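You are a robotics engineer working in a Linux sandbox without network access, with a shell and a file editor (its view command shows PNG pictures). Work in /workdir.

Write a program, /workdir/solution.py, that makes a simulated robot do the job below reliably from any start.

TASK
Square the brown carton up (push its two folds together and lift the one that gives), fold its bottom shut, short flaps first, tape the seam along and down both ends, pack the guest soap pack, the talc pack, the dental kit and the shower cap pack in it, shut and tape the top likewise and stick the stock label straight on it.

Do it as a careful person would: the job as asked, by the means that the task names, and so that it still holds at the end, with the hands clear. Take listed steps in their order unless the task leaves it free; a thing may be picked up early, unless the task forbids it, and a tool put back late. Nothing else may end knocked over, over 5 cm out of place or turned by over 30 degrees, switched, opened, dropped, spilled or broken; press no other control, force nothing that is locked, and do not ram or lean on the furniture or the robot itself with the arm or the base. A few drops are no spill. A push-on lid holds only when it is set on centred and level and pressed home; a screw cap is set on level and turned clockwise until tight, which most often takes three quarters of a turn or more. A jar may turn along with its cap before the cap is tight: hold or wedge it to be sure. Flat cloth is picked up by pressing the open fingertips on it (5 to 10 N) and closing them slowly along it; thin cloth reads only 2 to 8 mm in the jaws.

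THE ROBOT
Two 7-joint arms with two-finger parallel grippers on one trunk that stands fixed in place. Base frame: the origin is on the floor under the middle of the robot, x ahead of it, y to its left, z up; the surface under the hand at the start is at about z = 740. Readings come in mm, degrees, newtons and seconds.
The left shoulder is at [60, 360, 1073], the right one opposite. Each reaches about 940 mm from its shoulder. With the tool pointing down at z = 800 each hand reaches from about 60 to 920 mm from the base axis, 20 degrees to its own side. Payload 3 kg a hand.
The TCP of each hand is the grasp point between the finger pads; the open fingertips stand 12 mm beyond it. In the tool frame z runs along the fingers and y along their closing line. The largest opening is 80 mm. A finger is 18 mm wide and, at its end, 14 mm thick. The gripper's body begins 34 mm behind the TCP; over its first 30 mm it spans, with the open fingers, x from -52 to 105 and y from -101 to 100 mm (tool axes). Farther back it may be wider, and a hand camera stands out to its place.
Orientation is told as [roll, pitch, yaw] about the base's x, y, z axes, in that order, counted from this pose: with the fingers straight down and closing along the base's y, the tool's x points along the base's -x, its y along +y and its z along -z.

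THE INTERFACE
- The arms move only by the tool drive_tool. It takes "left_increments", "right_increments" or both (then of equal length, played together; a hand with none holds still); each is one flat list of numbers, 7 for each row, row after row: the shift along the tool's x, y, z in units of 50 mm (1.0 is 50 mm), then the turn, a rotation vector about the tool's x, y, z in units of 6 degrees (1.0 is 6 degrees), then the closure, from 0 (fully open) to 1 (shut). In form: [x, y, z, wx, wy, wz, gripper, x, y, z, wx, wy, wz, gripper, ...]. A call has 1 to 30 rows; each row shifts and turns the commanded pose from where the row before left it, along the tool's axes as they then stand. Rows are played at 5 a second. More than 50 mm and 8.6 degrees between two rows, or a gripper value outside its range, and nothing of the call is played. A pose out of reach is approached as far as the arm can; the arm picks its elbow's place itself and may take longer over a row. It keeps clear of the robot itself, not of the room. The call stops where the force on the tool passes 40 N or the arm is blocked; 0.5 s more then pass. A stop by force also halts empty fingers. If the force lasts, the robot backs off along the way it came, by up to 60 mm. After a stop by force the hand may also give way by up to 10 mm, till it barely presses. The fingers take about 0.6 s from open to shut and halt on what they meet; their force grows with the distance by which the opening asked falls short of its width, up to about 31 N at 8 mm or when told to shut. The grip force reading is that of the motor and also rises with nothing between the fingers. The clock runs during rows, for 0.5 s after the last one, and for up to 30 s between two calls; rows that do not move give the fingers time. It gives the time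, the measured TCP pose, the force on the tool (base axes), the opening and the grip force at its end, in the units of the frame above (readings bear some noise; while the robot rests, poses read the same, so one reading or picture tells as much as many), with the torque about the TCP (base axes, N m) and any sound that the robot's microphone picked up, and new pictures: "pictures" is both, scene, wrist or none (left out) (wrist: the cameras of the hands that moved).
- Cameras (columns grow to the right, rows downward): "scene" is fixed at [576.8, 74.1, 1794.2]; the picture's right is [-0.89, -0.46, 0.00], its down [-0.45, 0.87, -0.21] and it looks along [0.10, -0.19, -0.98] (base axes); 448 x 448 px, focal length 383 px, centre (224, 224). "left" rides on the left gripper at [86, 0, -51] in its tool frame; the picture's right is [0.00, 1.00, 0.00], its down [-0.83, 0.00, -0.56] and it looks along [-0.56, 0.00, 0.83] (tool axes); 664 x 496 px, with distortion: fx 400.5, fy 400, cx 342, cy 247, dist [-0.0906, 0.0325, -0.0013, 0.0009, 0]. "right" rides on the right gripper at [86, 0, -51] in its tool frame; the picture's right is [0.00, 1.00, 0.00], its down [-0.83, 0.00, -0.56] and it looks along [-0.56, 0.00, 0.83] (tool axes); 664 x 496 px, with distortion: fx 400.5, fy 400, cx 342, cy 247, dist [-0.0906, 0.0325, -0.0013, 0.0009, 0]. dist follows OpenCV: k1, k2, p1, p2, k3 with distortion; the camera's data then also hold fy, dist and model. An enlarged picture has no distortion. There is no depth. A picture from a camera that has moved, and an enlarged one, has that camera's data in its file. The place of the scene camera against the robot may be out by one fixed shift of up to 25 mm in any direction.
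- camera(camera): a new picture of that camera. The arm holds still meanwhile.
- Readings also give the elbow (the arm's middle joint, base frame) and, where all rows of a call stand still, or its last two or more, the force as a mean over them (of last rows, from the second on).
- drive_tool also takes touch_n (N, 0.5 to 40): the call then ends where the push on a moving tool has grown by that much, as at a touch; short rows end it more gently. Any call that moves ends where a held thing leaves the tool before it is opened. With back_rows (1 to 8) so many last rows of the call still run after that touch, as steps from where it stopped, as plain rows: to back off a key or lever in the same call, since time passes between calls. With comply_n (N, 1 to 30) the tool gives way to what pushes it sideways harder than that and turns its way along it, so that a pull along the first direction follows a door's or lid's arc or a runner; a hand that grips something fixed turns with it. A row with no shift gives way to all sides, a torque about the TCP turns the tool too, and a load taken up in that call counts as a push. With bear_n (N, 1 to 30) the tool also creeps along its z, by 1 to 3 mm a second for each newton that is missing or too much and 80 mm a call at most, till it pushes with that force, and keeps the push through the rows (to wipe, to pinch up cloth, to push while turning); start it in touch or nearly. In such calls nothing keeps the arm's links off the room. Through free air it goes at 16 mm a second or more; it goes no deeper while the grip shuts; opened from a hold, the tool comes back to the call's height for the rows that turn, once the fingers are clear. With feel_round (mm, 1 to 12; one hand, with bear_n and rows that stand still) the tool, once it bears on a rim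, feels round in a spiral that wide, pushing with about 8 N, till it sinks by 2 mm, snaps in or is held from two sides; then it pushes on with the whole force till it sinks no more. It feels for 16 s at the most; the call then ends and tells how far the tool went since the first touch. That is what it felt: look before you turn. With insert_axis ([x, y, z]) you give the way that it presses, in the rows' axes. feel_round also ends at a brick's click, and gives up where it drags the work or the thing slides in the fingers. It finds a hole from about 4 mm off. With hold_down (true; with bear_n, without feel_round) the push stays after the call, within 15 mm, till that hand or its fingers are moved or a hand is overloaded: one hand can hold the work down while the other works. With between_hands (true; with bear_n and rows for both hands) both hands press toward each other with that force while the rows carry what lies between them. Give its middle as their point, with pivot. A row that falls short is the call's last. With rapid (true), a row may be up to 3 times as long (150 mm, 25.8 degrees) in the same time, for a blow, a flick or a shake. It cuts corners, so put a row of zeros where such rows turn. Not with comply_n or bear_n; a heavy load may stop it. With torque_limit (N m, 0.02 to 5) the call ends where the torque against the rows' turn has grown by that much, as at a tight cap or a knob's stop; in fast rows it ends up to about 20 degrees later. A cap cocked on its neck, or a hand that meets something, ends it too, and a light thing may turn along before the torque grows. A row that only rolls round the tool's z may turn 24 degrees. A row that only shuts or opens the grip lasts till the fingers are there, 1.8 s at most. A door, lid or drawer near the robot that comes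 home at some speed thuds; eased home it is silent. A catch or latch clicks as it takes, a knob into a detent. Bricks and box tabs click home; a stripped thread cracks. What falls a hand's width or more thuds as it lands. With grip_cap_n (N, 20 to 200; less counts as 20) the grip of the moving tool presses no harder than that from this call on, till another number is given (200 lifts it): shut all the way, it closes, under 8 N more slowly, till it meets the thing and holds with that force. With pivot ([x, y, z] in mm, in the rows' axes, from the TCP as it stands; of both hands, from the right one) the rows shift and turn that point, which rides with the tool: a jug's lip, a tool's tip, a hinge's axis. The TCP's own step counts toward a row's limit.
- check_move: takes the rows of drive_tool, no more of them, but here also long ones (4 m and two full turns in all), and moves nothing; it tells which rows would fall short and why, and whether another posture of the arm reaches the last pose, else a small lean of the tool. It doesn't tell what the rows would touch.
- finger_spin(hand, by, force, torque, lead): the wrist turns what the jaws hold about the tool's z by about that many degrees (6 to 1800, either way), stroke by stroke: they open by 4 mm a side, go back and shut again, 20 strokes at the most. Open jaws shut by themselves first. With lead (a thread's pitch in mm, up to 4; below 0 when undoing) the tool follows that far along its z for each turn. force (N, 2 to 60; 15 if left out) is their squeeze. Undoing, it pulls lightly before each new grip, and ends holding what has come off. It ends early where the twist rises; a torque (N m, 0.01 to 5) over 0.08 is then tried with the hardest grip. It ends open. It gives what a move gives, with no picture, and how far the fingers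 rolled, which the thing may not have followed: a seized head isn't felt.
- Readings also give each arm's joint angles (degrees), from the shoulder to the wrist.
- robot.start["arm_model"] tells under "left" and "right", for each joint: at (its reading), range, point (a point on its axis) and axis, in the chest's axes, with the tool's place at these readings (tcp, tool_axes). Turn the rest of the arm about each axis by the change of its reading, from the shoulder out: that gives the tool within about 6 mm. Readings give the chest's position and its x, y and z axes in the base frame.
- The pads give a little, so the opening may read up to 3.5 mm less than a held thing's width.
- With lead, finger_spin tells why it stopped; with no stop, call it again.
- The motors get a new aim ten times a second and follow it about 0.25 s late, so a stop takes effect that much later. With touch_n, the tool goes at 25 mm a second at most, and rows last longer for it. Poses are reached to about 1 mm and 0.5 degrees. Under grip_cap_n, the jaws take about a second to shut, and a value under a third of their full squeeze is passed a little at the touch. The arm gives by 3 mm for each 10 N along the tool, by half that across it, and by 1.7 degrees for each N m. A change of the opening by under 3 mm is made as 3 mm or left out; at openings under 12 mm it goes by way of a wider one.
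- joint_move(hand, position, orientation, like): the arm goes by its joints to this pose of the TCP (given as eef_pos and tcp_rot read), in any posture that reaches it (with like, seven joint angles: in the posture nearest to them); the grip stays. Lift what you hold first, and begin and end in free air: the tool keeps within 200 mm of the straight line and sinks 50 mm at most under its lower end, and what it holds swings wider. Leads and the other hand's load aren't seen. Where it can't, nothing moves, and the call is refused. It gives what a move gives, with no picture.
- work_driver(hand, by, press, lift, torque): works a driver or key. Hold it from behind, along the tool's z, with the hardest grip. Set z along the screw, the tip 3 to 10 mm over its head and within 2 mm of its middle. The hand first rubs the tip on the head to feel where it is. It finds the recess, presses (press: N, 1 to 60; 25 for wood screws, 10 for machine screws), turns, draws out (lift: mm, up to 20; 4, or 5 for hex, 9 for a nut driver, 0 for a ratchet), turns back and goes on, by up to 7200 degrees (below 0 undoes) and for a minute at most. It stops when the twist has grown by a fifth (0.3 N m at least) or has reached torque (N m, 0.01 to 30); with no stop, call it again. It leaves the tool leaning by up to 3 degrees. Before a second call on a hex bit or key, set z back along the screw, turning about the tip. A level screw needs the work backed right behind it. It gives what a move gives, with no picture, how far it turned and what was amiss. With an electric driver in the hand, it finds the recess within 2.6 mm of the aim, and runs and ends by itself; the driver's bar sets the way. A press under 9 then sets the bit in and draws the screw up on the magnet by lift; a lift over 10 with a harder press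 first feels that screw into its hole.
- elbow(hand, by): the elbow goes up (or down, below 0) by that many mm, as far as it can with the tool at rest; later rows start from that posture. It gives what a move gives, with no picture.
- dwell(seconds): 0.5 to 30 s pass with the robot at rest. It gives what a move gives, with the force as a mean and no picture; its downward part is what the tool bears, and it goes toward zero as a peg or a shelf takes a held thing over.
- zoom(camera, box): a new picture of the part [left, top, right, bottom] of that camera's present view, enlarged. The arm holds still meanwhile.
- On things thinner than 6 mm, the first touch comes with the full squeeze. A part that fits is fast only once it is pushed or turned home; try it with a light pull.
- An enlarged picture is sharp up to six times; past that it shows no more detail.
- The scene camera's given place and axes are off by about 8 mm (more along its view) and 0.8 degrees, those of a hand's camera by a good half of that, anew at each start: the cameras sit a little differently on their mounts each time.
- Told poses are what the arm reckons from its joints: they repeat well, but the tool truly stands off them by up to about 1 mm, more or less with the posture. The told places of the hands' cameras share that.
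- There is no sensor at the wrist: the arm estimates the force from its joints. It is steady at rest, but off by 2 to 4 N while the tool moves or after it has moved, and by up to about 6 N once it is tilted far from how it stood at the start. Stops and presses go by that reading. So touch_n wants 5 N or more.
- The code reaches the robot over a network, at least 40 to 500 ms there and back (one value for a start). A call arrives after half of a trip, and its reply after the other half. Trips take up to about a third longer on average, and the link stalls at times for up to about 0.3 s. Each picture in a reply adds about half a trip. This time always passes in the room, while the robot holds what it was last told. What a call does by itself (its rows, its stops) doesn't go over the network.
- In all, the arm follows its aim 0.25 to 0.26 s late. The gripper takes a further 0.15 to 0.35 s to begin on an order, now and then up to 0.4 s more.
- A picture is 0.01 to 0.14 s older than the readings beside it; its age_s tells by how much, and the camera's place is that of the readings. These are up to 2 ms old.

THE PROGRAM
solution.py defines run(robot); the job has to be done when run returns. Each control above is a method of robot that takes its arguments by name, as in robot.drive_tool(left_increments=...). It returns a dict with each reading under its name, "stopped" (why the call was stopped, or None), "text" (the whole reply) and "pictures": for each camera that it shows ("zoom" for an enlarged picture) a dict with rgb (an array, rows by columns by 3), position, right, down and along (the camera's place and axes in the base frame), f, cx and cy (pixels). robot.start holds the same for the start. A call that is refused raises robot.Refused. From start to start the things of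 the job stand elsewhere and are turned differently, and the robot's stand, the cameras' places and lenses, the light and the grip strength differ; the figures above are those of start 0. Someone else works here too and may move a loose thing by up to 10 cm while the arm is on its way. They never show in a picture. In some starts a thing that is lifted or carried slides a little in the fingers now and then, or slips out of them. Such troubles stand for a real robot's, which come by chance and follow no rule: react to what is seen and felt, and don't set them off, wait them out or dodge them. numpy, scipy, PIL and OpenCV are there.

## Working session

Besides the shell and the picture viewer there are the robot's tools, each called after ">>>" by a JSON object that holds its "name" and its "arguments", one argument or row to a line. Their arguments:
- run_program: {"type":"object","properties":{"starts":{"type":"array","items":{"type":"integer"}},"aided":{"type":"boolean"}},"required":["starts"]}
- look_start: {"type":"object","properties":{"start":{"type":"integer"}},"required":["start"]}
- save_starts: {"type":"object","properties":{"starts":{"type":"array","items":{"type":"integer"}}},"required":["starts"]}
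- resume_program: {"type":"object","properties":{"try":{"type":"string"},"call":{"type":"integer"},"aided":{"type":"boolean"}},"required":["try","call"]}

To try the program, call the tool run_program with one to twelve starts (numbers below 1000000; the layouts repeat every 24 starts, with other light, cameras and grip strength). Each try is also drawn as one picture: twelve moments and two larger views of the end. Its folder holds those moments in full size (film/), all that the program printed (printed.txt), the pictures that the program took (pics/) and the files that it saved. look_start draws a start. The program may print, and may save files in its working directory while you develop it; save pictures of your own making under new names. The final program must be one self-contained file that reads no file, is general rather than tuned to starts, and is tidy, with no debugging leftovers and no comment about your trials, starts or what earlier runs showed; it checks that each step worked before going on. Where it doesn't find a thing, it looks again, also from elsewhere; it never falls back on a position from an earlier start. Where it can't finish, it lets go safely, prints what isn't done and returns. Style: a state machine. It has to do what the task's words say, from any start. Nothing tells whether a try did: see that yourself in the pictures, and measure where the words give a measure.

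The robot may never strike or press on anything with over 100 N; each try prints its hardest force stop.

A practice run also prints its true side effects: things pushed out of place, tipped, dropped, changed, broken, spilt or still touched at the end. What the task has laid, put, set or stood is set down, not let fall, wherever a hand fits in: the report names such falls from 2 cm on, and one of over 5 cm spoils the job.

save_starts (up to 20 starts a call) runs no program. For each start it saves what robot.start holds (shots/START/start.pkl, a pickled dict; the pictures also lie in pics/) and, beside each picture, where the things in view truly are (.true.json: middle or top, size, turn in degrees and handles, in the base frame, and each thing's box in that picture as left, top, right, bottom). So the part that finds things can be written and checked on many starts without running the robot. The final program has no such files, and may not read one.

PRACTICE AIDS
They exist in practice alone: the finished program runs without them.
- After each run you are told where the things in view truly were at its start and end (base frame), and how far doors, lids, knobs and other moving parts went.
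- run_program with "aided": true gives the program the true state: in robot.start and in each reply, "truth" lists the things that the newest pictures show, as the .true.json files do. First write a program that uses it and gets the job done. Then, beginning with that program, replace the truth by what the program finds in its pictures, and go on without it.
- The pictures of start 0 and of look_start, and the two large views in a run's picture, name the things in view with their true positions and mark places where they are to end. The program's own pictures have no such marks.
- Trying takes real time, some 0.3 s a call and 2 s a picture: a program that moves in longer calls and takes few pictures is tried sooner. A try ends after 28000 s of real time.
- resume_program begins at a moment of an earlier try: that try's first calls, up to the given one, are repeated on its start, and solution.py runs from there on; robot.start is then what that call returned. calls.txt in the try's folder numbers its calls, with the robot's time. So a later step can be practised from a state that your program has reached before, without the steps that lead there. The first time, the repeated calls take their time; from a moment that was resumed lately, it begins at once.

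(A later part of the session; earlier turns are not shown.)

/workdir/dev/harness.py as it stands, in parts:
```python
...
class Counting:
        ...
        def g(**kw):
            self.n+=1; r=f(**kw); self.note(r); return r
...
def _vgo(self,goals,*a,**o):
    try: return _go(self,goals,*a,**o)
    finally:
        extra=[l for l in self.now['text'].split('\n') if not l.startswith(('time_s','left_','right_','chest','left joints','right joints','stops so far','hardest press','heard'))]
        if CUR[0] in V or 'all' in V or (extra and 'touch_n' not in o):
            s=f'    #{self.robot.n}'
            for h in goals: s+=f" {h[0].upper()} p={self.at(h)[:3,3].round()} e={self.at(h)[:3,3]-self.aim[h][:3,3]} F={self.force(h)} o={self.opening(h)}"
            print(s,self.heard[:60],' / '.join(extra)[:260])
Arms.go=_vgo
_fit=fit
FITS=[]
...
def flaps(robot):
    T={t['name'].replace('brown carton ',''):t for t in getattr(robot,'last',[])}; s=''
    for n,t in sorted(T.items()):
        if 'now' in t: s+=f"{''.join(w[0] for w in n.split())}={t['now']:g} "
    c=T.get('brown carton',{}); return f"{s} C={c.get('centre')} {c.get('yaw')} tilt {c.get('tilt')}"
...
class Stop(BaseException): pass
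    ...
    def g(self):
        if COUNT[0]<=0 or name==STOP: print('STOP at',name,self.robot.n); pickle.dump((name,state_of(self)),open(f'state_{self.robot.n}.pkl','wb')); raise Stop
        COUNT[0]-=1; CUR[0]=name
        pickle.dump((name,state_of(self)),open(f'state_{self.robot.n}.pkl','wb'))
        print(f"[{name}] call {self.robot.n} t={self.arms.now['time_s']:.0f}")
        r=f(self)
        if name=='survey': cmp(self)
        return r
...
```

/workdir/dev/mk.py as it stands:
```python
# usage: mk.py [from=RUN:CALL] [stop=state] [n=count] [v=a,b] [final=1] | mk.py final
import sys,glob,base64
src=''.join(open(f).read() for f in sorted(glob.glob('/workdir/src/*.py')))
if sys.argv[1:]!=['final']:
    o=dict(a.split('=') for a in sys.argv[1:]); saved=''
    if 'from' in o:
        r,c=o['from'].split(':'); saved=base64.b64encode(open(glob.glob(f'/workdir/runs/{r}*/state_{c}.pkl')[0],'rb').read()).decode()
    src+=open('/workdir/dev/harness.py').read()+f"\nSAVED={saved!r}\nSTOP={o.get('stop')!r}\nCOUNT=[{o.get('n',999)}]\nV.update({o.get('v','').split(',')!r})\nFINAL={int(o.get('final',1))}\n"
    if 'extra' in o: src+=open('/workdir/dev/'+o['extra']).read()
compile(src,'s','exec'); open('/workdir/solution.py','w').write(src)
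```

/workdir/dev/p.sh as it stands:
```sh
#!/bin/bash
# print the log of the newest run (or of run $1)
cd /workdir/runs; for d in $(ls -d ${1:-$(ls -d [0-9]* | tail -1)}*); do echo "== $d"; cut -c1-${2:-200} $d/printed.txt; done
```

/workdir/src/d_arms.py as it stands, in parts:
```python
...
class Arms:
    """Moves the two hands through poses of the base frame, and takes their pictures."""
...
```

```bash
cd /workdir; dev/p.sh 055 220; cat dev/last.py; cat dev/off.py; ls runs | tail -5
```

```text
== 055_start6
[square] call 31 t=52
    #32 L p=[603. -17. 874.] e=[-0.   0.5 -0.5] F=[ 0.4 -0.4  0.7] o=43.8 R p=[ 612. -425.  875.] e=[ 0.2 -0.2 -0.3] F=[-0.4 -0.2  0.7] o=44.0  
    #33 L p=[603. -17. 775.] e=[-0.5 -0.1  1. ] F=[-0.2 -0.6  0.5] o=43.8 R p=[ 612. -424.  776.] e=[-0.3  0.3  0.5] F=[-2.1  1.4  1.9] o=44.0  
    #34 L p=[603. -17. 754.] e=[ 0.2 -0.   0.2] F=[-0.8 -0.5  0.6] o=43.8 R p=[ 612. -425.  755.] e=[-0.1 -0.5 -0.1] F=[-0.9  0.9  1.9] o=44.0  
    #35 L p=[606. -28. 754.] e=[ 1.9 11.4 -0.5] F=[-3.2 24.7  5.5] o=43.8 R p=[ 611. -415.  755.] e=[ -0.4 -12.3  -0. ] F=[ -0.7 -24.6   2.8] o=44.0  
    #36 L p=[604. -27. 754.] e=[ 0.1  2.4 -1.6] F=[-1.1  6.9 -1.2] o=43.8 R p=[ 612. -400.  818.] e=[-0.1 -2.5 -0.5] F=[-1.8 -6.6  1.5] o=44.0  
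    #37 L p=[603. -25. 757.] e=[-0.4 -0.1 -0. ] F=[-0.5 -0.4 -2.2] o=43.8 R p=[ 610. -322.  893.] e=[-0.5 -0.2 -1. ] F=[-1.1 -1.9  1.1] o=44.0  
    #38 R p=[ 612. -408.  791.] e=[-0.1 -4.1 -0. ] F=[-1.1 -6.4  3.1] o=44.0  
    #39 R p=[ 612. -427.  882.] e=[-0.3 -0.7  0.2] F=[-1.4  0.3  1. ] o=44.0  
[set_walls] call 39 t=72
    #40 R p=[ 611. -383.  874.] e=[-0.1  0.9 -0.2] F=[-1.1  0.   1. ] o=80.0  
    #41 R p=[ 611. -360.  805.] e=[ 0.1 -0.7  0.7] F=[-1.4 -1.9  0.9] o=80.0  
    #42 R p=[ 610. -309.  879.] e=[ 0.8 -2.7  2.8] F=[-2.1 -7.   6.1] o=80.0  
    #43 R p=[ 610. -239.  909.] e=[ 2.2 -3.7  6.8] F=[ -3.7 -11.8  13.6] o=80.0  
    #44 R p=[ 610. -239.  909.] e=[ 2.3 -3.7  6.8] F=[ -3.4 -11.7  13.6] o=80.0  
    #45 R p=[ 611. -239.  909.] e=[ 2.6 -3.7 10.8] F=[ -5.  -12.2  20.4] o=80.0  
    #46 R p=[ 611. -239.  909.] e=[ 2.8 -4.1 12.7] F=[ -6.5 -12.5  24.9] o=80.0  
    #47 R p=[ 611. -240.  909.] e=[ 3.1 -4.5 13.5] F=[ -7.3 -12.5  27.3] o=80.0  
    #48 L p=[ 601.  106. 1007.] e=[ 0.8 -0.1  0.5] F=[ 0.4 -1.2 -0.7] o=43.8  
    #49 R p=[ 610. -174.  905.] e=[ 2.8  4.4 17.5] F=[-4.9  8.2 35.4] o=78.0  
    #50 R p=[ 607. -154.  877.] e=[ 1.2 -0.7  1.8] F=[-0.6  0.7  3.2] o=80.0  
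    #51 R p=[ 610. -133.  869.] e=[ 4.2 -3.6 13.3] F=[-2.1 -8.6 26.9] o=80.0  
    #52 R p=[ 609. -223.  903.] e=[ 0.9 -0.3  0.7] F=[-1.9  0.3  1. ] o=80.0  
    #53 R p=[ 610. -254. 1003.] e=[ 1.2 -0.9  0.2] F=[-0.9  0.3  0.2] o=80.0  
[stand_up] call 53 t=107
    #54 L p=[ 600.   60. 1057.] e=[-1.4  0.2  0.7] F=[-0.5 -1.3 -0.8] o=79.8 R p=[ 611. -352. 1057.] e=[-0.1  0.2  0.6] F=[-0.6  0.6  0.7] o=80.0  
    carton [ 609.3 -165.5] -0.4 s=0.38 | bbf=0 btf=0 bw=96.5 lbf=0 ltf=0 lw=83.5 rbf=-0 rtf=-0 rw=83.5  C=[609.0, -164.0, 742.0] -90.0 tilt 0
    #57 L p=[601.   5. 973.] e=[ 0.  -0.  -0.8] F=[-0.9 -1.2  1. ] o=47.8 R p=[ 598. -336.  974.] e=[ 0.2 -0.5  0.1] F=[-1.4  0.  -1.2] o=48.0  
    #58 L p=[600. -24. 852.] e=[-0.3  0.8 -0.1] F=[-0.6 -1.5 -0.4] o=47.8 R p=[ 598. -306.  851.] e=[ 0.1  0.2 -1. ] F=[-1.9 -0.7 -1. ] o=48.0  
    #59 L p=[602. -39. 852.] e=[ 1.4  5.2 -0.4] F=[-1.5  8.8  2.1] o=47.8 R p=[ 599. -292.  851.] e=[ 0.3 -4.6 -0.6] F=[-1.3 -9.2 -0.6] o=48.0  
    #60 L p=[646. -39. 884.] e=[ 1.8  4.8 -1.1] F=[-0.2  9.2 -0.6] o=47.8 R p=[ 642. -292.  885.] e=[ 0.3 -4.3 -0.3] F=[-1.5 -9.  -0.8] o=48.0  
    #61 L p=[645. -39. 876.] e=[ 1.2  5.  -0.6] F=[0.2 8.9 0.4] o=47.8 R p=[ 643. -291.  877.] e=[ 0.9 -4.2  0.7] F=[-1.1 -7.7  2.6] o=48.0  
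    #62 L p=[644. -14. 876.] e=[0.2 0.8 0. ] F=[ 0.2 -3.1 -0.9] o=47.8 R p=[ 642. -316.  876.] e=[ 0.5  0.3 -0.5] F=[-3.5  1.2 -1.5] o=48.0  
    #63 L p=[ 643.   30. 1050.] e=[-1.   0.   0.4] F=[-0.5 -1.   0.5] o=47.8 R p=[ 641. -361. 1050.] e=[-0.  -0.1 -0.5] F=[-1.5 -0.7 -1.4] o=48.0  
[fold_short] call 63 t=132
    #65 L p=[ 611.   40. 1056.] e=[ 0.4 -0.   0. ] F=[ 0.5 -0.6  0.1] o=79.8 R p=[ 608. -370. 1056.] e=[ 0.1  1.  -0.3] F=[-0.6 -1.4  1.6] o=80.0  
    carton [ 611.5 -168.5] 1.7 s=0.58 | bbf=0 btf=0.1 bw=90.8 fbf=0.1 ftf=0.3 lbf=0 ltf=0 lw=89.2 rbf=-0 rtf=-0 rw=89.2  C=[533.0, -164.0, 866.0] -90.0 tilt 90
    #68 L p=[ 605.   42. 1039.] e=[ 0.2  0.7 -0.3] F=[-0.3 -1.1  0.2] o=79.8 R p=[ 618. -379. 1039.] e=[ 0.1 -0.9 -0.7] F=[-1.1 -0.9  2.3] o=80.0  
    #69 L p=[606.  16. 959.] e=[-0.4 -0.9 -0.3] F=[-0.7 -1.   1.1] o=79.8 R p=[ 617. -354.  960.] e=[-0.1  0.7  1.1] F=[-1.3 -1.   2.2] o=80.0  
    #70 L p=[607. -34. 881.] e=[-0.3 -1.5  0.5] F=[-0.5 -5.2  1.8] o=80.0 R p=[ 616. -302.  883.] e=[0.  2.1 2.3] F=[-1.9  3.2  3.8] o=80.0  
    #71 L p=[607. -38. 948.] e=[-0.3 -1.1 -0.5] F=[-0.3 -1.1 -1.1] o=79.8 R p=[ 615. -300.  950.] e=[-0.4  0.1  1.6] F=[-0.7  0.1  0.7] o=80.0  
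    #72 L p=[ 606.   -7. 1048.] e=[-0.4 -0.6 -0. ] F=[ 0.1 -0.9 -0.4] o=79.8 R p=[ 616. -331. 1049.] e=[-0.3  0.   0.7] F=[-0.8 -0.1  1.4] o=80.0  
STOP at turn_carton 72
END 72 155.6
bbf=0 btf=0.5 bw=89.9 fbf=0.1 ftf=0.5 lbf=83.4 ltf=0 lw=90.1 rbf=80.6 rtf=-0 rw=90.1  C=[532.0, -168.0, 866.0] -91.0 tilt 90
# usage: last.py run n cols [crop l t r b scale for scene]
from vis import *
import glob,sys
run=sorted(glob.glob(f'/workdir/runs/{sys.argv[1]}*'))[-1]; n=int(sys.argv[2]); cols=int(sys.argv[3])
fs=sorted(glob.glob(run+'/pics/*.png'),key=lambda f:(int(f.split('/')[-1].split('_')[0]),f))[-n:]
ims=[]
for f in fs:
    c=load(f); im=c['rgb']
    if 'scene' in f:
        if len(sys.argv)>4:
            l,t,r,b=map(int,sys.argv[4:8]); im=im[t:b,l:r]
        s=496/im.shape[0]; im=cv2.resize(im,None,fx=s,fy=s,interpolation=cv2.INTER_CUBIC)
    else:
        g=im.astype(float); g=g/np.percentile(g.reshape(-1,3),97,axis=0)*230; im=g.clip(0,255).astype(np.uint8)
    im=np.ascontiguousarray(im); cv2.putText(im,f.split('/')[-1][:-4],(3,12),0,.45,(255,255,0)); ims.append(im)
save(tile(ims,cols),'/workdir/dev/m1.png')
import sys,pickle,time,glob,os,json
exec(''.join(open(f).read() for f in sorted(glob.glob('/workdir/src/[a-f]_*.py'))))
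from vis import tile, save, load
np.set_printoptions(precision=2,suppress=True,linewidth=200)
def pics(run):
    d=sorted(glob.glob(f'/workdir/runs/{run}*'))[-1]
    return {os.path.basename(f)[:-4]:f for f in sorted(glob.glob(d+'/pics/*.png'))}
def state(run,call=None):
    d=sorted(glob.glob(f'/workdir/runs/{run}*'))[-1]
    fs=sorted(glob.glob(d+'/state_*.pkl'),key=lambda f:int(f.split('_')[-1][:-4]))
    return pickle.load(open(fs[-1] if call is None else d+f'/state_{call}.pkl','rb'))[1]
def draw(im,view,model,frame,col=(0,255,0),open_top=False):
    for _,c in model:
        for p in view.project(apply(frame,outline(view,c,frame,open_top).points)): cv2.circle(im,(int(round(p[0])),int(round(p[1]))),1,col,-1)
051_start6
052_start6
053_start6
054_start6
055_start6
```

```bash
cd /workdir; python3 dev/mk.py from=055:72 stop=put_gun_back v=fit,turn_carton,fold_long,take_gun,tape
```

```text
(no output)
```

>>> {"name": "resume_program", "arguments": {
  "try": "055_start6",
  "call": 72,
  "aided": true
}}

```text
start 6: the program ran to its end; ended at 184 s after 16 calls; force stops 1, the hardest at 50 N; side effects: gc carton back bottom is still touched; gc carton front bottom is still touched; picture: runs/056_start6/film.png
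truly, at the start (base frame, mm): brown carton middle [594.0, -94.0, 742.0], turned -78.0 degrees; guest soap pack middle [638.0, 109.0, 756.0], turned 29.0 degrees; brown carton inside top [551.0, -104.0, 818.0], turned -78.0 degrees; talc pack middle [518.0, 127.0, 757.0], turned -121.0 degrees; dental kit middle [556.0, 240.0, 754.0], turned -16.0 degrees; shower cap pack middle [693.0, 293.0, 754.0], turned 89.0 degrees; stock label middle [818.0, 93.0, 815.0], turned -61.0 degrees; brown carton back bottom flap middle [538.0, -259.0, 751.0], turned to 0.0 degrees (shut 90.0, open 0.0); brown carton back wall middle [625.0, -241.0, 751.0], turned to 178.0 degrees (shut 90.0, open 0.0); brown carton front bottom flap middle [508.0, -113.0, 742.0], turned to 0.0 degrees (shut 90.0, open 0.0); brown carton left bottom flap middle [504.0, -78.0, 748.0], turned to 0.0 degrees (shut 90.0, open 0.0); brown carton left wall middle [587.0, -60.0, 748.0], turned to 2.0 degrees (shut 90.0, open 0.0); brown carton back top flap middle [712.0, -223.0, 751.0], turned to 0.0 degrees (shut 90.0, open 0.0); brown carton front top flap middle [681.0, -76.0, 742.0], turned to 0.0 degrees (shut 90.0, open 0.0); brown carton left top flap middle [670.0, -43.0, 748.0], turned to 0.0 degrees (shut 90.0, open 0.0); blue tape gun middle [701.0, -497.0, 769.0], turned 4.0 degrees
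truly, at the end (base frame, mm): brown carton middle [636.0, -103.0, 866.0], turned -176.0 degrees; brown carton inside top [642.0, -179.0, 911.0], turned -176.0 degrees; dental kit middle [556.0, 240.0, 754.0], turned -16.0 degrees; shower cap pack middle [693.0, 293.0, 754.0], turned 89.0 degrees; stock label middle [818.0, 93.0, 815.0], turned -61.0 degrees; brown carton front bottom flap middle [637.0, -117.0, 952.0], turned to 22.0 degrees (shut 90.0, open 0.0); brown carton back bottom flap middle [646.0, -245.0, 954.0], turned to 16.5 degrees (shut 90.0, open 0.0); brown carton back wall middle [646.0, -256.0, 866.0], turned to 90.5 degrees (shut 90.0, open 0.0); brown carton right bottom flap middle [567.0, -185.0, 919.0], turned to 81.4 degrees (shut 90.0, open 0.0); brown carton left bottom flap middle [715.0, -174.0, 918.0], turned to 83.5 degrees (shut 90.0, open 0.0); brown carton right wall middle [530.0, -188.0, 866.0], turned to 89.5 degrees (shut 90.0, open 0.0); brown carton left wall middle [753.0, -171.0, 866.0], turned to 89.5 degrees (shut 90.0, open 0.0); brown carton front top flap middle [636.0, -102.0, 778.0], turned to -1.1 degrees (shut 90.0, open 0.0); brown carton back top flap middle [646.0, -255.0, 778.0], turned to 1.8 degrees (shut 90.0, open 0.0); brown carton right top flap middle [530.0, -187.0, 782.0], turned to -0.0 degrees (shut 90.0, open 0.0); brown carton left top flap middle [753.0, -171.0, 782.0], turned to 0.0 degrees (shut 90.0, open 0.0)
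truly, parts that move: brown carton back bottom flap turns from 90 (shut) to 0 (open) degrees: 0 at the start, 0 to 16.5 on the way, 16.5 at the end; brown carton back wall turns from 90 (shut) to 0 (open) degrees: 178 at the start, 45 to 178 on the way, 90.5 at the end; brown carton front bottom flap turns from 90 (shut) to 0 (open) degrees: 0 at the start, 0 to 22 on the way, 22 at the end; brown carton left bottom flap turns from 90 (shut) to 0 (open) degrees: 0 at the start, 0 to 154.5 on the way, 83.5 at the end; brown carton left wall turns from 90 (shut) to 0 (open) degrees: 2 at the start, 2 to 135.1 on the way, 89.5 at the end; brown carton back top flap turns from 90 (shut) to 0 (open) degrees: 0 at the start, 0 to 1.8 on the way, 1.8 at the end; brown carton front top flap turns from 90 (shut) to 0 (open) degrees: 0 at the start, -1.1 to 0.5 on the way, -1.1 at the end; brown carton left top flap turns from 90 (shut) to 0 (open) degrees: 0 at the start, 0 to 0 on the way, 0 at the end
 534. -176. 1061.] e=[-0.2 -1.6  0.9] F=[-0.2  0.4  0.1] o=55.8 R p=[ 618. -504. 1056.] e=[-0.5  0.2 -0.2] F=[-1.8  0.3  1. ] o=56.0  
    #77 L p=[ 535. -174.  979.] e=[ 0.6  0.7 -1.3] F=[-0.4 -1.   0.6] o=55.8  
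    #78 L p=[ 535. -173.  978.] e=[ 0.2  1.1 -1.6] F=[-0.2 -0.9  0.3] o=3.2  
    #79 L p=[ 630. -101.  978.] e=[ 0.5  2.  -1.6] F=[-1.1 -0.4 -0.1] o=3.2  
    #80 L p=[ 630. -101.  978.] e=[ 0.5  2.  -1.6] F=[-1.3 -0.7 -0.4] o=56.2  
    #81 L p=[ 630. -102. 1038.] e=[ 0.4  1.8 -1.5] F=[-0.3 -0.5 -0.1] o=56.2  
[fold_long] call 81 t=174
    #82 L p=[ 619.   25. 1057.] e=[0.8 0.2 0.7] F=[-0.6 -2.8 -0.5] o=80.0 R p=[ 654. -385. 1056.] e=[-0.4 -0.1  0.5] F=[-1.3 -1.6  1.4] o=80.0  
    fit card [ 638.9 -178.2] 5.0 s=0.61 moved 3.4
    carton [ 638.9 -178.2] 5.0 s=0.61 | bbf=0 btf=0.7 bw=92.6 fbf=-0 ftf=0.5 lbf=83.3 ltf=0 lw=87.4 rtf=-0 rw=87.4  C=[635.0, -101.0, 866.0] -175.0 tilt 90
    #85 L p=[ 623.    3. 1043.] e=[ 0.4 -0.4 -0.2] F=[ 0.3 -1.1 -1.1] o=64.0 R p=[ 655. -360. 1043.] e=[ 0.6  0.1 -0.2] F=[-1.7 -0.4  2.8] o=64.0  
    #86 L p=[627. -56. 983.] e=[-1.1  0.1 -0.1] F=[-1.  -0.8 -0.3] o=64.0 R p=[ 649. -301.  984.] e=[-0.6 -0.4  0.6] F=[-1.  -1.4  0.7] o=64.0  
    #87 L p=[ 636. -110.  980.] e=[0. 0. 0.] F=[-2.   5.5  2.7] o=64.0 R p=[ 649. -255.  982.] e=[0. 0. 0.] F=[-1.2 -7.9  3.8] o=64.0  stopped in row 10 (left hand): the force on the tool passed its limit at 50 N (the readings are from after the stop); the commanded pose is now the measured one
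Traceback (most recent call last):
  File "solution.py", line 1346, in run
    try: job.run(name)
         ~~~~~~~^^^^^^
  File "solution.py", line 1272, in run
    state = getattr(self, state)()
  File "solution.py", line 1336, in g
    r=f(self)
  File "solution.py", line 1102, in fold_long
    arms.go(self.both(hand_at, *((angle,) for angle in np.linspace(first, 88, 13))), step=12, rest=3)
    ~~~~~~~^^^^^^^^^^^^^^^^^^^^^^^^^^^^^^^^^^^^^^^^^^^^^^^^^^^^^^^^^^^^^^^^^^^^^^^^^^^^^^^^^^^^^^^^^^
  File "solution.py", line 1295, in _vgo
    try: return _go(self,goals,*a,**o)
                ~~~^^^^^^^^^^^^^^^^^^^
  File "solution.py", line 481, in go
    raise Trouble(stopped)
<run_path>.Trouble: stopped in row 10 (left hand): the force on the tool passed its limit at 50 N (the readings are from after the stop); the commanded pose is now the measured one

END 87 183.5
bbf=16.4 btf=1.8 bw=90.5 fbf=22 ftf=-1.1 lbf=83.5 ltf=0 lw=89.5 rbf=81.4 rtf=-0 rw=89.5  C=[636.0, -103.0, 866.0] -176.0 tilt 90
```

View /workdir/runs/056_start6/film.png

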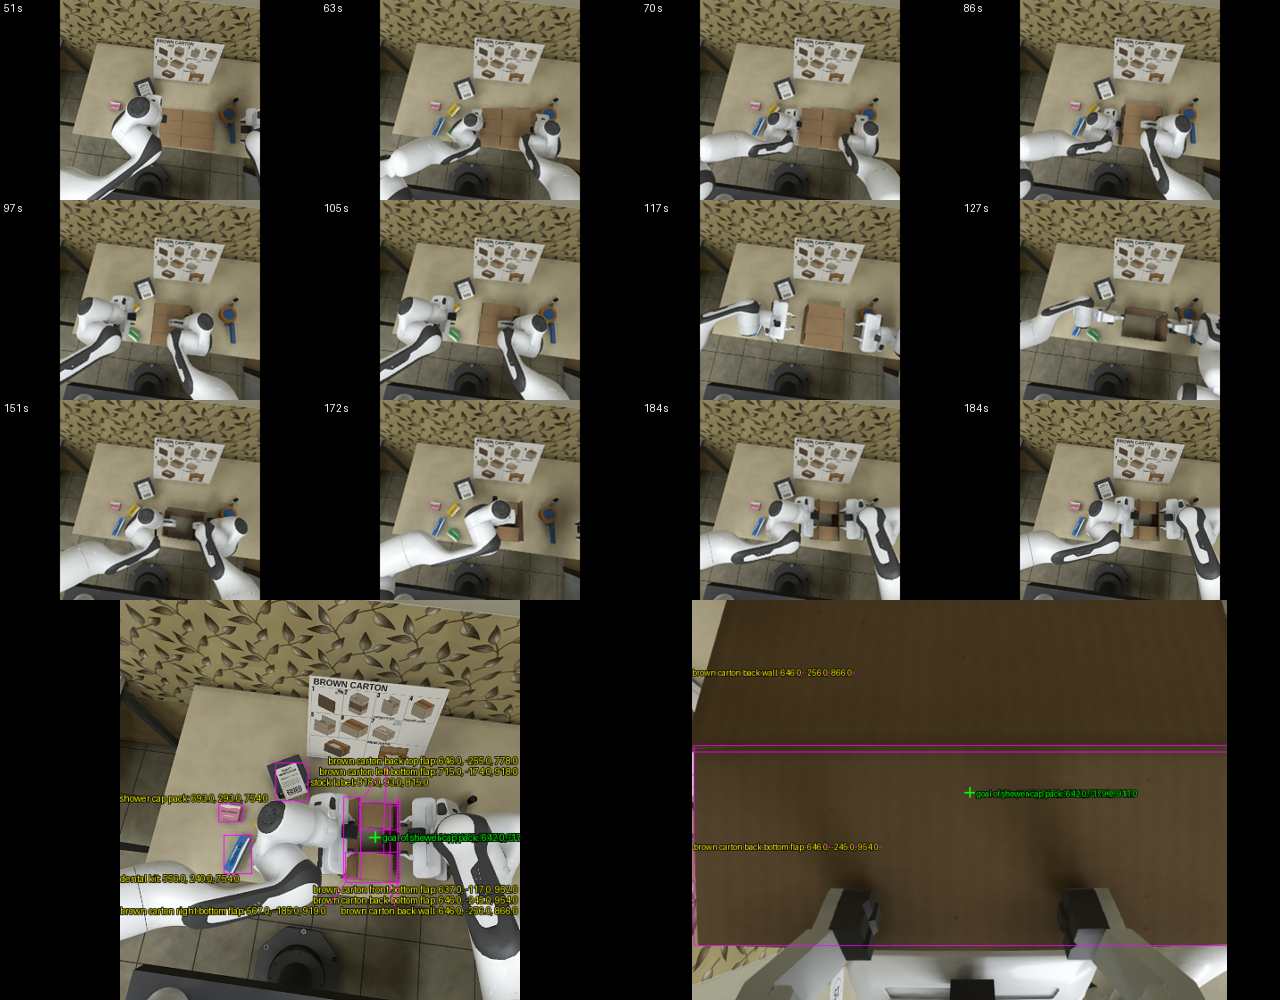

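```bash
cd /workdir/dev; grep -n "long" steps.py | head; grep -n -A28 "def fold_long" steps.py e*.py | head -90
```

```text
20:def long(a,O,first,to):
```

```bash
cd /workdir/dev; cat steps.py; grep -n "long(" e*.py | head; cat ../runs/056_start6/calls.txt | tail -5 | cut -c1-600
```

```text
SZ={'guest soap pack':(84,54,32),'talc pack':(88,48,34),'dental kit':(125,36,28),'shower cap pack':(70,50,28)}
def packs(r): print('     ',[(t['name'][:6],t['centre'],t['yaw'],t['tilt']) for t in r['truth'] if t['name'] in SZ])
def short(a,O,first,to):
    O=np.array(O,float)
    def hand(h,ang,rho,off=12):
        n=-EY*SIDE[h]
        t=np.interp(ang,[135,165],[25,12])
        R=axes(n*sin(t)-EZ*cos(t),-EX)
        tip=np.array([0,47*np.sign(R[:,1]@n),8])
        p=O-110*n+rho*(n*sin(ang)+EZ*cos(ang))+off*(-n*cos(ang)+EZ*sin(ang))
        return pose(p-R@tip,R)
    rho=lambda t: np.interp(t,[-40,0,60,90,135],[68,58,48,42,36])
    a.go(**{h:shifted(hand(h,first,68,25),[0,SIDE[h]*10,100]) for h in HANDS},grip={'left':0,'right':0})
    a.go(**{h:hand(h,first,68,25) for h in HANDS},step=25); st(a,'ready')
    last=first
    for t in to:
        a.go(**{h:[hand(h,s,rho(s)) for s in np.linspace(last,t,7)[1:]] for h in HANDS},step=10,rest=3,pictures='scene'); st(a,t); flaps(a.now); last=t
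    a.go(**{h:[hand(h,s,rho(s)) for s in np.linspace(last,40,7)[1:]] for h in HANDS},step=15); 
    a.go(**{h:shifted(a.aim[h],[0,SIDE[h]*60,130]) for h in HANDS},pictures='scene'); flaps(a.now)
def long(a,O,first,to):
    O=np.array(O,float)
    def hand(h,ang,rho,off):
        n=-EY*SIDE[h]; t=40
        R=axes(n*sin(t)-EZ*cos(t),-n-EZ*.5)
        p=O-75*n+rho*(n*sin(ang)+EZ*cos(ang))+off*(-n*cos(ang)+EZ*sin(ang))
        return pose(p-R@[0,0,4],R)
    a.go(**{h:[shifted(hand(h,first,68,25),[0,SIDE[h]*25,100]),shifted(hand(h,first,68,25),[0,SIDE[h]*25,0])] for h in HANDS},grip={'left':.2,'right':.2}); st(a,'in')
    last=first
    for t in to:
        a.go(**{h:[hand(h,s,np.interp(s,[-40,0,80],[68,62,45]),14) for s in np.linspace(last,t,7)[1:]] for h in HANDS},step=12,rest=3,pictures='scene'); st(a,t); flaps(a.now); last=t
    a.go(**{h:[hand(h,s,50,14) for s in (70,50,30,10)] for h in HANDS},step=15,rest=2,pictures='scene'); st(a,'back'); flaps(a.now)
    a.go(**{h:shifted(a.aim[h],[0,SIDE[h]*150,80]) for h in HANDS})
def tape(a,G,cx,cy,Z):
    g=lambda x,z,p: gun(cx+x,Z+z,p,cy)
    def pr(x,z,t,psi,F):
        n=np.array([cos(t),sin(t)]); s=np.array([cos(psi+10.7),-sin(psi+10.7)]); p=np.array([s[1],-s[0]])
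        d=(np.outer(s,s)/3+np.outer(p,p)/.75)@n*F
        return g(x-d[0],z-d[1],psi)
    a.go(right=shifted(G@H,[0,0,200]),grip={'right':.3})
    a.go(right=G@H,step=25,rest=2)
    a.jaws('right',0); st(a,'grasp')
    a.go(right=shifted(G@H,[0,0,280]),step=25)
    a.go(right=[shifted(g(190,110,90),[0,-160,0]),g(170,40,90),g(141,-55,90)],step=30,rest=3); tq(a,'near')
    a.go(right=pr(126.5,-55,0,90,6),step=4,rest=2); tq(a,'on')
    a.go(right=[pr(126.5,z,0,90,6) for z in (-30,-8)],step=5,rest=2); tq(a,'wall')
    a.go(right=[pr(106+20.5*cos(t),-8+20.5*sin(t),t,90-t/9,np.interp(t,[0,45,90],[6,7,11])) for t in range(10,91,10)],step=4,rest=2); tq(a,f'round')
    a.go(right=pr(31,12.5,90,80,11),step=8,rest=2); tq(a,'top')
    R=axes([0,-sin(45),-cos(45)],EY)
    side=lambda z: pose(np.array([cx+21,cy+55,Z+z])-R@[0,0,4],R)
    a.go(left=[shifted(a.aim['left'],[-10,0,40]),shifted(a.aim['left'],[-10,150,80]),shifted(side(39),[0,40,20]),side(24)],grip={'left':0})
    a.go(left=side(5),step=5,rest=2); tq(a,'left on')
    for x,p,F in ((-19,65,9),(-69,48,7),(-106,38,7)):
        a.go(right=pr(x,12.5,90,p,F),step=8,spin=3,rest=2); tq(a,f'top {x}')
    a.go(right=[g(-119,4,36),g(-128,-6,34),g(-129,-19,32)],step=4,spin=3,rest=2); tq(a,'rim')
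    for z in (-21,-41,-59):
        a.go(right=pr(-126.5,z,180,32,7),step=5,rest=2); tq(a,f'z {z}')
    for p in (42,46,50,54):
        r=a.go(right=pr(-126.5-max(0,p-51)*.4,-59,180,p,5),spin=2,rest=2); tq(a,f'psi {p}')
        if 'snap' in r['text']: break
    a.go(right=g(-160,-59,p),step=8,rest=2); tq(a,'away'); print(a.now['right_joint angles'])
    a.go(left=[shifted(a.aim['left'],[0,0,40]),shifted(a.aim['left'],[0,200,100])])
    a.go(right=[g(-170,60,60),shifted(g(-170,100,60),[0,-160,0]),shifted(G@H,[0,0,250])])
    a.go(right=[shifted(G@H,[0,0,30])])
    a.go(right=shifted(G@H,[0,0,0]),step=6,rest=2); st(a,'down')
    a.jaws('right',56); a.go(right=shifted(G@H,[0,0,250]),pictures='scene'); flaps(a.now); names(a.now)
e25.py:26:    long(a,[600,-170,843],-40,(0,30,60,88))
e26.py:13:    long(a,[600,-170,843],-40,(0,30,60,88))
e28.py:13:    long(a,[600,-170,843],-40,(0,30,60,88))
84 177.5 s camera
85 179.4 s drive_tool
86 180.9 s drive_tool
87 183.5 s drive_tool
88 183.7 s camera
```

```bash
cd /workdir; python3 - <<'E'
import re
p='dev/harness.py'; s=open(p).read()
s=s.replace("Arms.go=_vgo\n","""SPLIT=set(); EVERY=[1]
def _sgo(self,goals,*a,**o):
    n=max(len(g) if isinstance(g,list) else 1 for g in goals.values())
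    if CUR[0] not in SPLIT or n<5: return _vgo(self,goals,*a,**o)
    for k in range(0,n,EVERY[0]):
        part={h:(g[k:k+EVERY[0]] or g[-1:]) if isinstance(g,list) else g for h,g in goals.items()}
        r=_vgo(self,part,*a,**{**o,'rest':2,'pictures':'scene'}); print('        ',flaps(self.robot))
        if r: return r
    return False
Arms.go=_sgo
""")
open(p,'w').write(s)
p='dev/mk.py'; s=open(p).read()
s=s.replace("""FINAL={int(o.get('final',1))}\\n\"""","""FINAL={int(o.get('final',1))}\\nSPLIT.update({o.get('split','').split(',')!r})\\nEVERY[0]={o.get('every',1)}\\n\"""")
open(p,'w').write(s)
E
python3 dev/mk.py from=056:81 stop=take_gun v=fold_long split=fold_long; grep -n "long\|lbf\|fbf" dev/e1[0-9].py dev/e[5-9].py | head -20
```

```text
(no output)
```

>>> {"name": "resume_program", "arguments": {
  "try": "056_start6",
  "call": 81,
  "aided": true
}}

```text
start 6: the program ran to its end; ended at 223 s after 33 calls; force stops 0; side effects: gc carton back bottom is still touched; gc carton front bottom is still touched; picture: runs/057_start6/film.png
truly, at the start (base frame, mm): brown carton middle [594.0, -94.0, 742.0], turned -78.0 degrees; guest soap pack middle [638.0, 109.0, 756.0], turned 29.0 degrees; brown carton inside top [551.0, -104.0, 818.0], turned -78.0 degrees; talc pack middle [518.0, 127.0, 757.0], turned -121.0 degrees; dental kit middle [556.0, 240.0, 754.0], turned -16.0 degrees; shower cap pack middle [693.0, 293.0, 754.0], turned 89.0 degrees; stock label middle [818.0, 93.0, 815.0], turned -61.0 degrees; brown carton back bottom flap middle [538.0, -259.0, 751.0], turned to 0.0 degrees (shut 90.0, open 0.0); brown carton back wall middle [625.0, -241.0, 751.0], turned to 178.0 degrees (shut 90.0, open 0.0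); brown carton front bottom flap middle [508.0, -113.0, 742.0], turned to 0.0 degrees (shut 90.0, open 0.0); brown carton left bottom flap middle [504.0, -78.0, 748.0], turned to 0.0 degrees (shut 90.0, open 0.0); brown carton left wall middle [587.0, -60.0, 748.0], turned to 2.0 degrees (shut 90.0, open 0.0); brown carton back top flap middle [712.0, -223.0, 751.0], turned to 0.0 degrees (shut 90.0, open 0.0); brown carton front top flap middle [681.0, -76.0, 742.0], turned to 0.0 degrees (shut 90.0, open 0.0); brown carton left top flap middle [670.0, -43.0, 748.0], turned to 0.0 degrees (shut 90.0, open 0.0); blue tape gun middle [701.0, -497.0, 769.0], turned 4.0 degrees
truly, at the end (base frame, mm): brown carton middle [633.0, -102.0, 866.0], turned -176.0 degrees; guest soap pack middle [681.0, 159.0, 756.0], turned -31.0 degrees; brown carton inside top [639.0, -179.0, 911.0], turned -176.0 degrees; talc pack middle [518.0, 127.0, 757.0], turned -121.0 degrees; dental kit middle [556.0, 240.0, 754.0], turned -16.0 degrees; shower cap pack middle [693.0, 293.0, 754.0], turned 89.0 degrees; stock label middle [818.0, 93.0, 815.0], turned -61.0 degrees; brown carton right bottom flap middle [565.0, -185.0, 913.0], turned to 90.0 degrees (shut 90.0, open 0.0); brown carton right wall middle [527.0, -188.0, 866.0], turned to 89.8 degrees (shut 90.0, open 0.0); brown carton back bottom flap middle [642.0, -217.0, 917.0], turned to 90.3 degrees (shut 90.0, open 0.0); brown carton front bottom flap middle [636.0, -140.0, 917.0], turned to 90.3 degrees (shut 90.0, open 0.0); brown carton back wall middle [645.0, -255.0, 866.0], turned to 90.2 degrees (shut 90.0, open 0.0); brown carton right top flap middle [527.0, -187.0, 781.0], turned to -0.0 degrees (shut 90.0,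 open 0.0); brown carton left bottom flap middle [712.0, -173.0, 913.0], turned to 90.0 degrees (shut 90.0, open 0.0); brown carton back top flap middle [645.0, -255.0, 778.0], turned to 0.9 degrees (shut 90.0, open 0.0); brown carton front top flap middle [633.0, -102.0, 778.0], turned to 0.2 degrees (shut 90.0, open 0.0)
truly, parts that move: brown carton back bottom flap turns from 90 (shut) to 0 (open) degrees: 0 at the start, 0 to 90.3 on the way, 90.3 at the end; brown carton back wall turns from 90 (shut) to 0 (open) degrees: 178 at the start, 89.9 to 178 on the way, 90.2 at the end; brown carton front bottom flap turns from 90 (shut) to 0 (open) degrees: 0 at the start, 0 to 90.3 on the way, 90.3 at the end; brown carton left bottom flap turns from 90 (shut) to 0 (open) degrees: 0 at the start, 0 to 90 on the way, 90 at the end; brown carton left wall turns from 90 (shut) to 0 (open) degrees: 2 at the start, 2 to 90.1 on the way, 89.8 at the end; brown carton back top flap turns from 90 (shut) to 0 (open) degrees: 0 at the start, 0 to 1.9 on the way, 0.9 at the end; brown carton front top flap turns from 90 (shut) to 0 (open) degrees: 0 at the start, -0.7 to 0.5 on the way, 0.2 at the end; brown carton left top flap turns from 90 (shut) to 0 (open) degrees: 0 at the start, 0 to 0 on the way, 0 at the end
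=[ 643. -214.  946.] e=[ 1.3 -0.1  4.2] F=[ 0.  -1.1  7.7] o=64.0  
         bbf=74.1 btf=1.3 bw=90.2 fbf=72.6 ftf=-0.3 lbf=88.6 lw=89.8 rbf=88.7 rw=89.8  C=[634.0, -102.0, 866.0] -176.0 tilt 90
    #99 L p=[ 636. -145.  941.] e=[0.1 0.1 4. ] F=[-1.5 -0.6  6.9] o=64.0 R p=[ 643. -212.  940.] e=[ 1.3 -0.8  3.7] F=[ 0.3 -2.   7. ] o=63.8  
         bbf=82 btf=1.2 bw=90.3 fbf=81.4 ftf=-0.2 lbf=89.2 lw=89.7 rbf=89.2 rw=89.7  C=[634.0, -102.0, 866.0] -176.0 tilt 90
    #100 L p=[632. -98. 983.] e=[-0.  -0.8  0.4] F=[-0.9 -2.5 -1.3] o=64.0 R p=[ 646. -259.  982.] e=[-0.2 -0.   0. ] F=[-2.3  0.1  0.8] o=64.0  
    #101 L p=[ 622.   17. 1061.] e=[0.3 0.  0.2] F=[-1.7 -2.3  0.1] o=64.0 R p=[ 655. -374. 1061.] e=[-0.6 -0.   0.9] F=[-1.2 -0.3  0.8] o=64.0  
    #102 L p=[ 550. -185. 1030.] e=[-0.8  0.6  0.9] F=[-0.4  0.   0. ] o=64.0 R p=[ 656. -504. 1060.] e=[ 0.8 -0.5 -1. ] F=[-0.5 -0.4  0. ] o=64.0  
    #103 L p=[ 551. -187.  972.] e=[ 0.3 -0.9  1.2] F=[-0.5 -0.8  5.6] o=60.0  
    #104 L p=[ 551. -187.  954.] e=[-0.1 -0.9  3.3] F=[-0.1 -2.   8.3] o=47.5  
    #105 L p=[ 551. -187.  947.] e=[-0.1 -1.4  4.2] F=[-0.4 -1.1 10.1] o=39.2  
    #106 L p=[ 551. -187.  946.] e=[-0.  -1.2  5. ] F=[-0.6 -1.2 11.4] o=39.0  
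    #107 L p=[ 551. -187.  943.] e=[-0.  -1.4  5.2] F=[-0.7 -1.3 12. ] o=39.0  
    #108 L p=[ 551. -188.  940.] e=[-0.1 -1.7  5. ] F=[-0.7 -1.4 12. ] o=39.0  
    #109 L p=[ 551. -188.  938.] e=[-0.  -1.7  5. ] F=[-2.8 -1.  11.7] o=39.0  
    #110 L p=[ 551. -188.  936.] e=[ 0.1 -1.8  5.2] F=[-1.2 -1.5 11.7] o=38.5  
    #111 L p=[ 551. -188.  933.] e=[ 0.1 -1.9  5.6] F=[-1.6 -1.4 12.6] o=38.5  
    #112 L p=[ 551. -188.  933.] e=[ 0.1 -2.   7.5] F=[-2.  -0.7 15.7] o=38.5  
    #113 L p=[ 551. -188.  933.] e=[ 0.1 -2.   7.5] F=[-2.  -0.7 15.8] o=38.5  
Traceback (most recent call last):
  File "solution.py", line 1355, in run
    try: job.run(name)
         ~~~~~~~^^^^^^
  File "solution.py", line 1272, in run
    state = getattr(self, state)()
  File "solution.py", line 1345, in g
    r=f(self)
  File "solution.py", line 1108, in fold_long
    if arms.press("left", lambda depth: hold(-depth), -EZ, 8, 3, -11, 4) < -7:
       ~~~~~~~~~~^^^^^^^^^^^^^^^^^^^^^^^^^^^^^^^^^^^^^^^^^^^^^^^^^^^^^^^
  File "solution.py", line 497, in press
    raise Trouble("there is nothing to press on")
<run_path>.Trouble: there is nothing to press on

END 113 222.3
bbf=90.3 btf=0.9 bw=90.2 fbf=90.3 ftf=0.2 lbf=90 lw=89.8 rtf=-0 rw=89.8  C=[633.0, -102.0, 866.0] -176.0 tilt 90
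```

```bash
cd /workdir; dev/p.sh 057 220 | head -36
```

```text
== 057_start6
[fold_long] call 81 t=174
    #82 L p=[ 619.   25. 1057.] e=[1.  0.1 0.8] F=[-0.6 -2.8 -0.5] o=80.0 R p=[ 654. -386. 1057.] e=[-0.4 -0.3  0.6] F=[-1.3 -1.6  1.4] o=80.0  
    carton [ 638.9 -178.2] 5.0 s=0.61 | bbf=0 btf=0.7 bw=92.6 fbf=-0 ftf=0.5 lbf=83.3 lw=87.4 rbf=80.5 rtf=-0 rw=87.4  C=[635.0, -101.0, 866.0] -175.0 tilt 90
    #85 L p=[ 622.    3. 1043.] e=[-0.6 -0.5 -0.5] F=[ 0.5 -0.7 -1.4] o=64.0 R p=[ 655. -360. 1043.] e=[ 0.4 -0.2  0.1] F=[-1.6  0.   3. ] o=64.0  
    #86 L p=[628. -56. 984.] e=[-0.2 -0.2  0.8] F=[-0.9 -0.5 -0.2] o=64.0 R p=[ 649. -300.  983.] e=[-0.8  0.3  0.1] F=[-0.6 -1.2  0.8] o=64.0  
    #87 L p=[631. -87. 983.] e=[0.1 0.3 0. ] F=[-1.3  0.9 -0.4] o=64.0 R p=[ 647. -269.  983.] e=[0.1 0.3 0.3] F=[-1.2 -2.5  0.7] o=64.0  
         bbf=1.7 btf=0.7 bw=92.4 fbf=1.8 ftf=0.5 lbf=83.3 ltf=0 lw=87.6 rbf=80.5 rtf=-0 rw=87.6  C=[635.0, -101.0, 866.0] -175.0 tilt 90
    #88 L p=[632. -94. 983.] e=[0.3 1.2 0.6] F=[-1.7  3.3 -1.1] o=64.0 R p=[ 646. -264.  983.] e=[ 0.  -1.9  0.6] F=[-0.3 -5.6  1.3] o=64.0  
         bbf=7 btf=0.7 bw=91.6 fbf=7.9 ftf=0.5 lbf=83.3 ltf=0 lw=88.4 rbf=80.7 rtf=-0 rw=88.4  C=[635.0, -102.0, 866.0] -175.0 tilt 90
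    #89 L p=[ 632. -101.  982.] e=[-0.   1.5  0.8] F=[-2.1  5.5  0.9] o=64.2 R p=[ 646. -257.  982.] e=[ 0.7 -3.   0.8] F=[ 1.  -6.7  0.7] o=64.0  
         bbf=13.1 btf=0.7 bw=90.8 fbf=14 ftf=0.5 lbf=83.3 ltf=0 lw=89.2 rbf=81 rtf=-0 rw=89.2  C=[634.0, -102.0, 866.0] -175.0 tilt 90
    #90 L p=[ 633. -108.  981.] e=[0.2 1.8 1.2] F=[-3.3  8.1  2.2] o=64.2 R p=[ 646. -252.  981.] e=[ 1.6 -4.7  1.7] F=[ 1.9 -9.1  3.1] o=64.0  
         bbf=17.8 btf=0.6 bw=90.3 fbf=20.8 ftf=0.5 lbf=83.3 ltf=0 lw=89.7 rbf=81.4 rtf=-0 rw=89.7  C=[634.0, -101.0, 866.0] -176.0 tilt 90
    #91 L p=[ 634. -111.  980.] e=[0.3 5.2 3.1] F=[-5.9 16.5  6.4] o=64.2 R p=[ 646. -250.  981.] e=[ 2.  -9.   4.2] F=[  2.7 -17.5   6.1] o=64.0  
         bbf=20.2 btf=0.9 bw=90.3 fbf=23.7 ftf=0.3 lbf=83.4 ltf=0 lw=89.7 rbf=82.1 rtf=-0 rw=89.7  C=[635.0, -102.0, 866.0] -176.0 tilt 90
    #92 L p=[ 634. -116.  978.] e=[0.3 6.2 4.8] F=[-8.2 20.7  9.1] o=64.2 R p=[ 646. -245.  978.] e=[  2.5 -10.1   5.1] F=[  3.  -21.6  10. ] o=64.0  
         bbf=26.1 btf=1.9 bw=90.1 fbf=27.5 ftf=-0.7 lbf=83.9 lw=89.8 rbf=83.4 rw=89.8  C=[635.0, -103.0, 866.0] -176.0 tilt 90
    #93 L p=[ 634. -126.  970.] e=[-0.   1.2  1.8] F=[-2.4  4.8  3.6] o=64.2 R p=[ 645. -232.  971.] e=[ 1.6 -2.8  2.5] F=[ 2.4 -5.5  5.5] o=64.0  
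         bbf=38.9 btf=1.3 bw=90.1 fbf=39.8 ftf=-0.3 lbf=86 lw=89.9 rbf=85.9 rw=89.9  C=[634.0, -102.0, 866.0] -176.0 tilt 90
    #94 L p=[ 635. -131.  966.] e=[-0.1  0.9  2.4] F=[-2.5  4.3  3.5] o=64.2 R p=[ 644. -227.  967.] e=[ 1.6 -2.5  3. ] F=[ 2.9 -5.9  5.4] o=64.0  
         bbf=44.7 btf=1.3 bw=90.2 fbf=45.6 ftf=-0.3 lbf=86.6 lw=89.8 rbf=86.5 rw=89.8  C=[634.0, -102.0, 866.0] -176.0 tilt 90
    #95 L p=[ 635. -135.  963.] e=[-0.2  1.2  4. ] F=[-1.4  2.7  6.9] o=64.2 R p=[ 644. -223.  963.] e=[ 1.6 -2.4  3.8] F=[ 2.2 -5.2  7.9] o=64.0  
         bbf=50.5 btf=1.4 bw=90.2 fbf=50.3 ftf=-0.4 lbf=87 lw=89.8 rbf=87.1 rw=89.8  C=[634.0, -102.0, 866.0] -176.0 tilt 90
    #96 L p=[ 635. -139.  958.] e=[-0.   0.2  4.2] F=[-1.9  2.   7.5] o=64.2 R p=[ 644. -219.  958.] e=[ 1.5 -1.6  4.4] F=[ 1.2 -4.8  7.7] o=64.0  
         bbf=58.3 btf=1.4 bw=90.2 fbf=58.1 ftf=-0.4 lbf=87.7 lw=89.8 rbf=87.7 rw=89.8  C=[634.0, -102.0, 866.0] -176.0 tilt 90
    #97 L p=[ 636. -141.  952.] e=[ 0.1 -0.1  4.5] F=[-1.4  0.5  7.7] o=64.2 R p=[ 644. -216.  952.] e=[ 1.5 -1.   4.2] F=[ 1.4 -3.   8.4] o=64.0  
         bbf=66.4 btf=1.3 bw=90.2 fbf=65.8 ftf=-0.3 lbf=88.2 lw=89.8 rbf=88.2 rw=89.8  C=[634.0, -102.0, 866.0] -176.0 tilt 90
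    #98 L p=[ 636. -144.  947.] e=[ 0.  -0.9  5.2] F=[-1.5 -0.6  7.9] o=64.2 R p=[ 643. -214.  946.] e=[ 1.3 -0.1  4.2] F=[ 0.  -1.1  7.7] o=64.0  
         bbf=74.1 btf=1.3 bw=90.2 fbf=72.6 ftf=-0.3 lbf=88.6 lw=89.8 rbf=88.7 rw=89.8  C=[634.0, -102.0, 866.0] -176.0 tilt 90
    #99 L p=[ 636. -145.  941.] e=[0.1 0.1 4. ] F=[-1.5 -0.6  6.9] o=64.0 R p=[ 643. -212.  940.] e=[ 1.3 -0.8  3.7] F=[ 0.3 -2.   7. ] o=63.8  
         bbf=82 btf=1.2 bw=90.3 fbf=81.4 ftf=-0.2 lbf=89.2 lw=89.7 rbf=89.2 rw=89.7  C=[634.0, -102.0, 866.0] -176.0 tilt 90
    #100 L p=[632. -98. 983.] e=[-0.  -0.8  0.4] F=[-0.9 -2.5 -1.3] o=64.0 R p=[ 646. -259.  982.] e=[-0.2 -0.   0. ] F=[-2.3  0.1  0.8] o=64.0  
    #101 L p=[ 622.   17. 1061.] e=[0.3 0.  0.2] F=[-1.7 -2.3  0.1] o=64.0 R p=[ 655. -374. 1061.] e=[-0.6 -0.   0.9] F=[-1.2 -0.3  0.8] o=64.0  
    #102 L p=[ 550. -185. 1030.] e=[-0.8  0.6  0.9] F=[-0.4  0.   0. ] o=64.0 R p=[ 656. -504. 1060.] e=[ 0.8 -0.5 -1. ] F=[-0.5 -0.4  0. ] o=64.0  
    #103 L p=[ 551. -187.  972.] e=[ 0.3 -0.9  1.2] F=[-0.5 -0.8  5.6] o=60.0  
```

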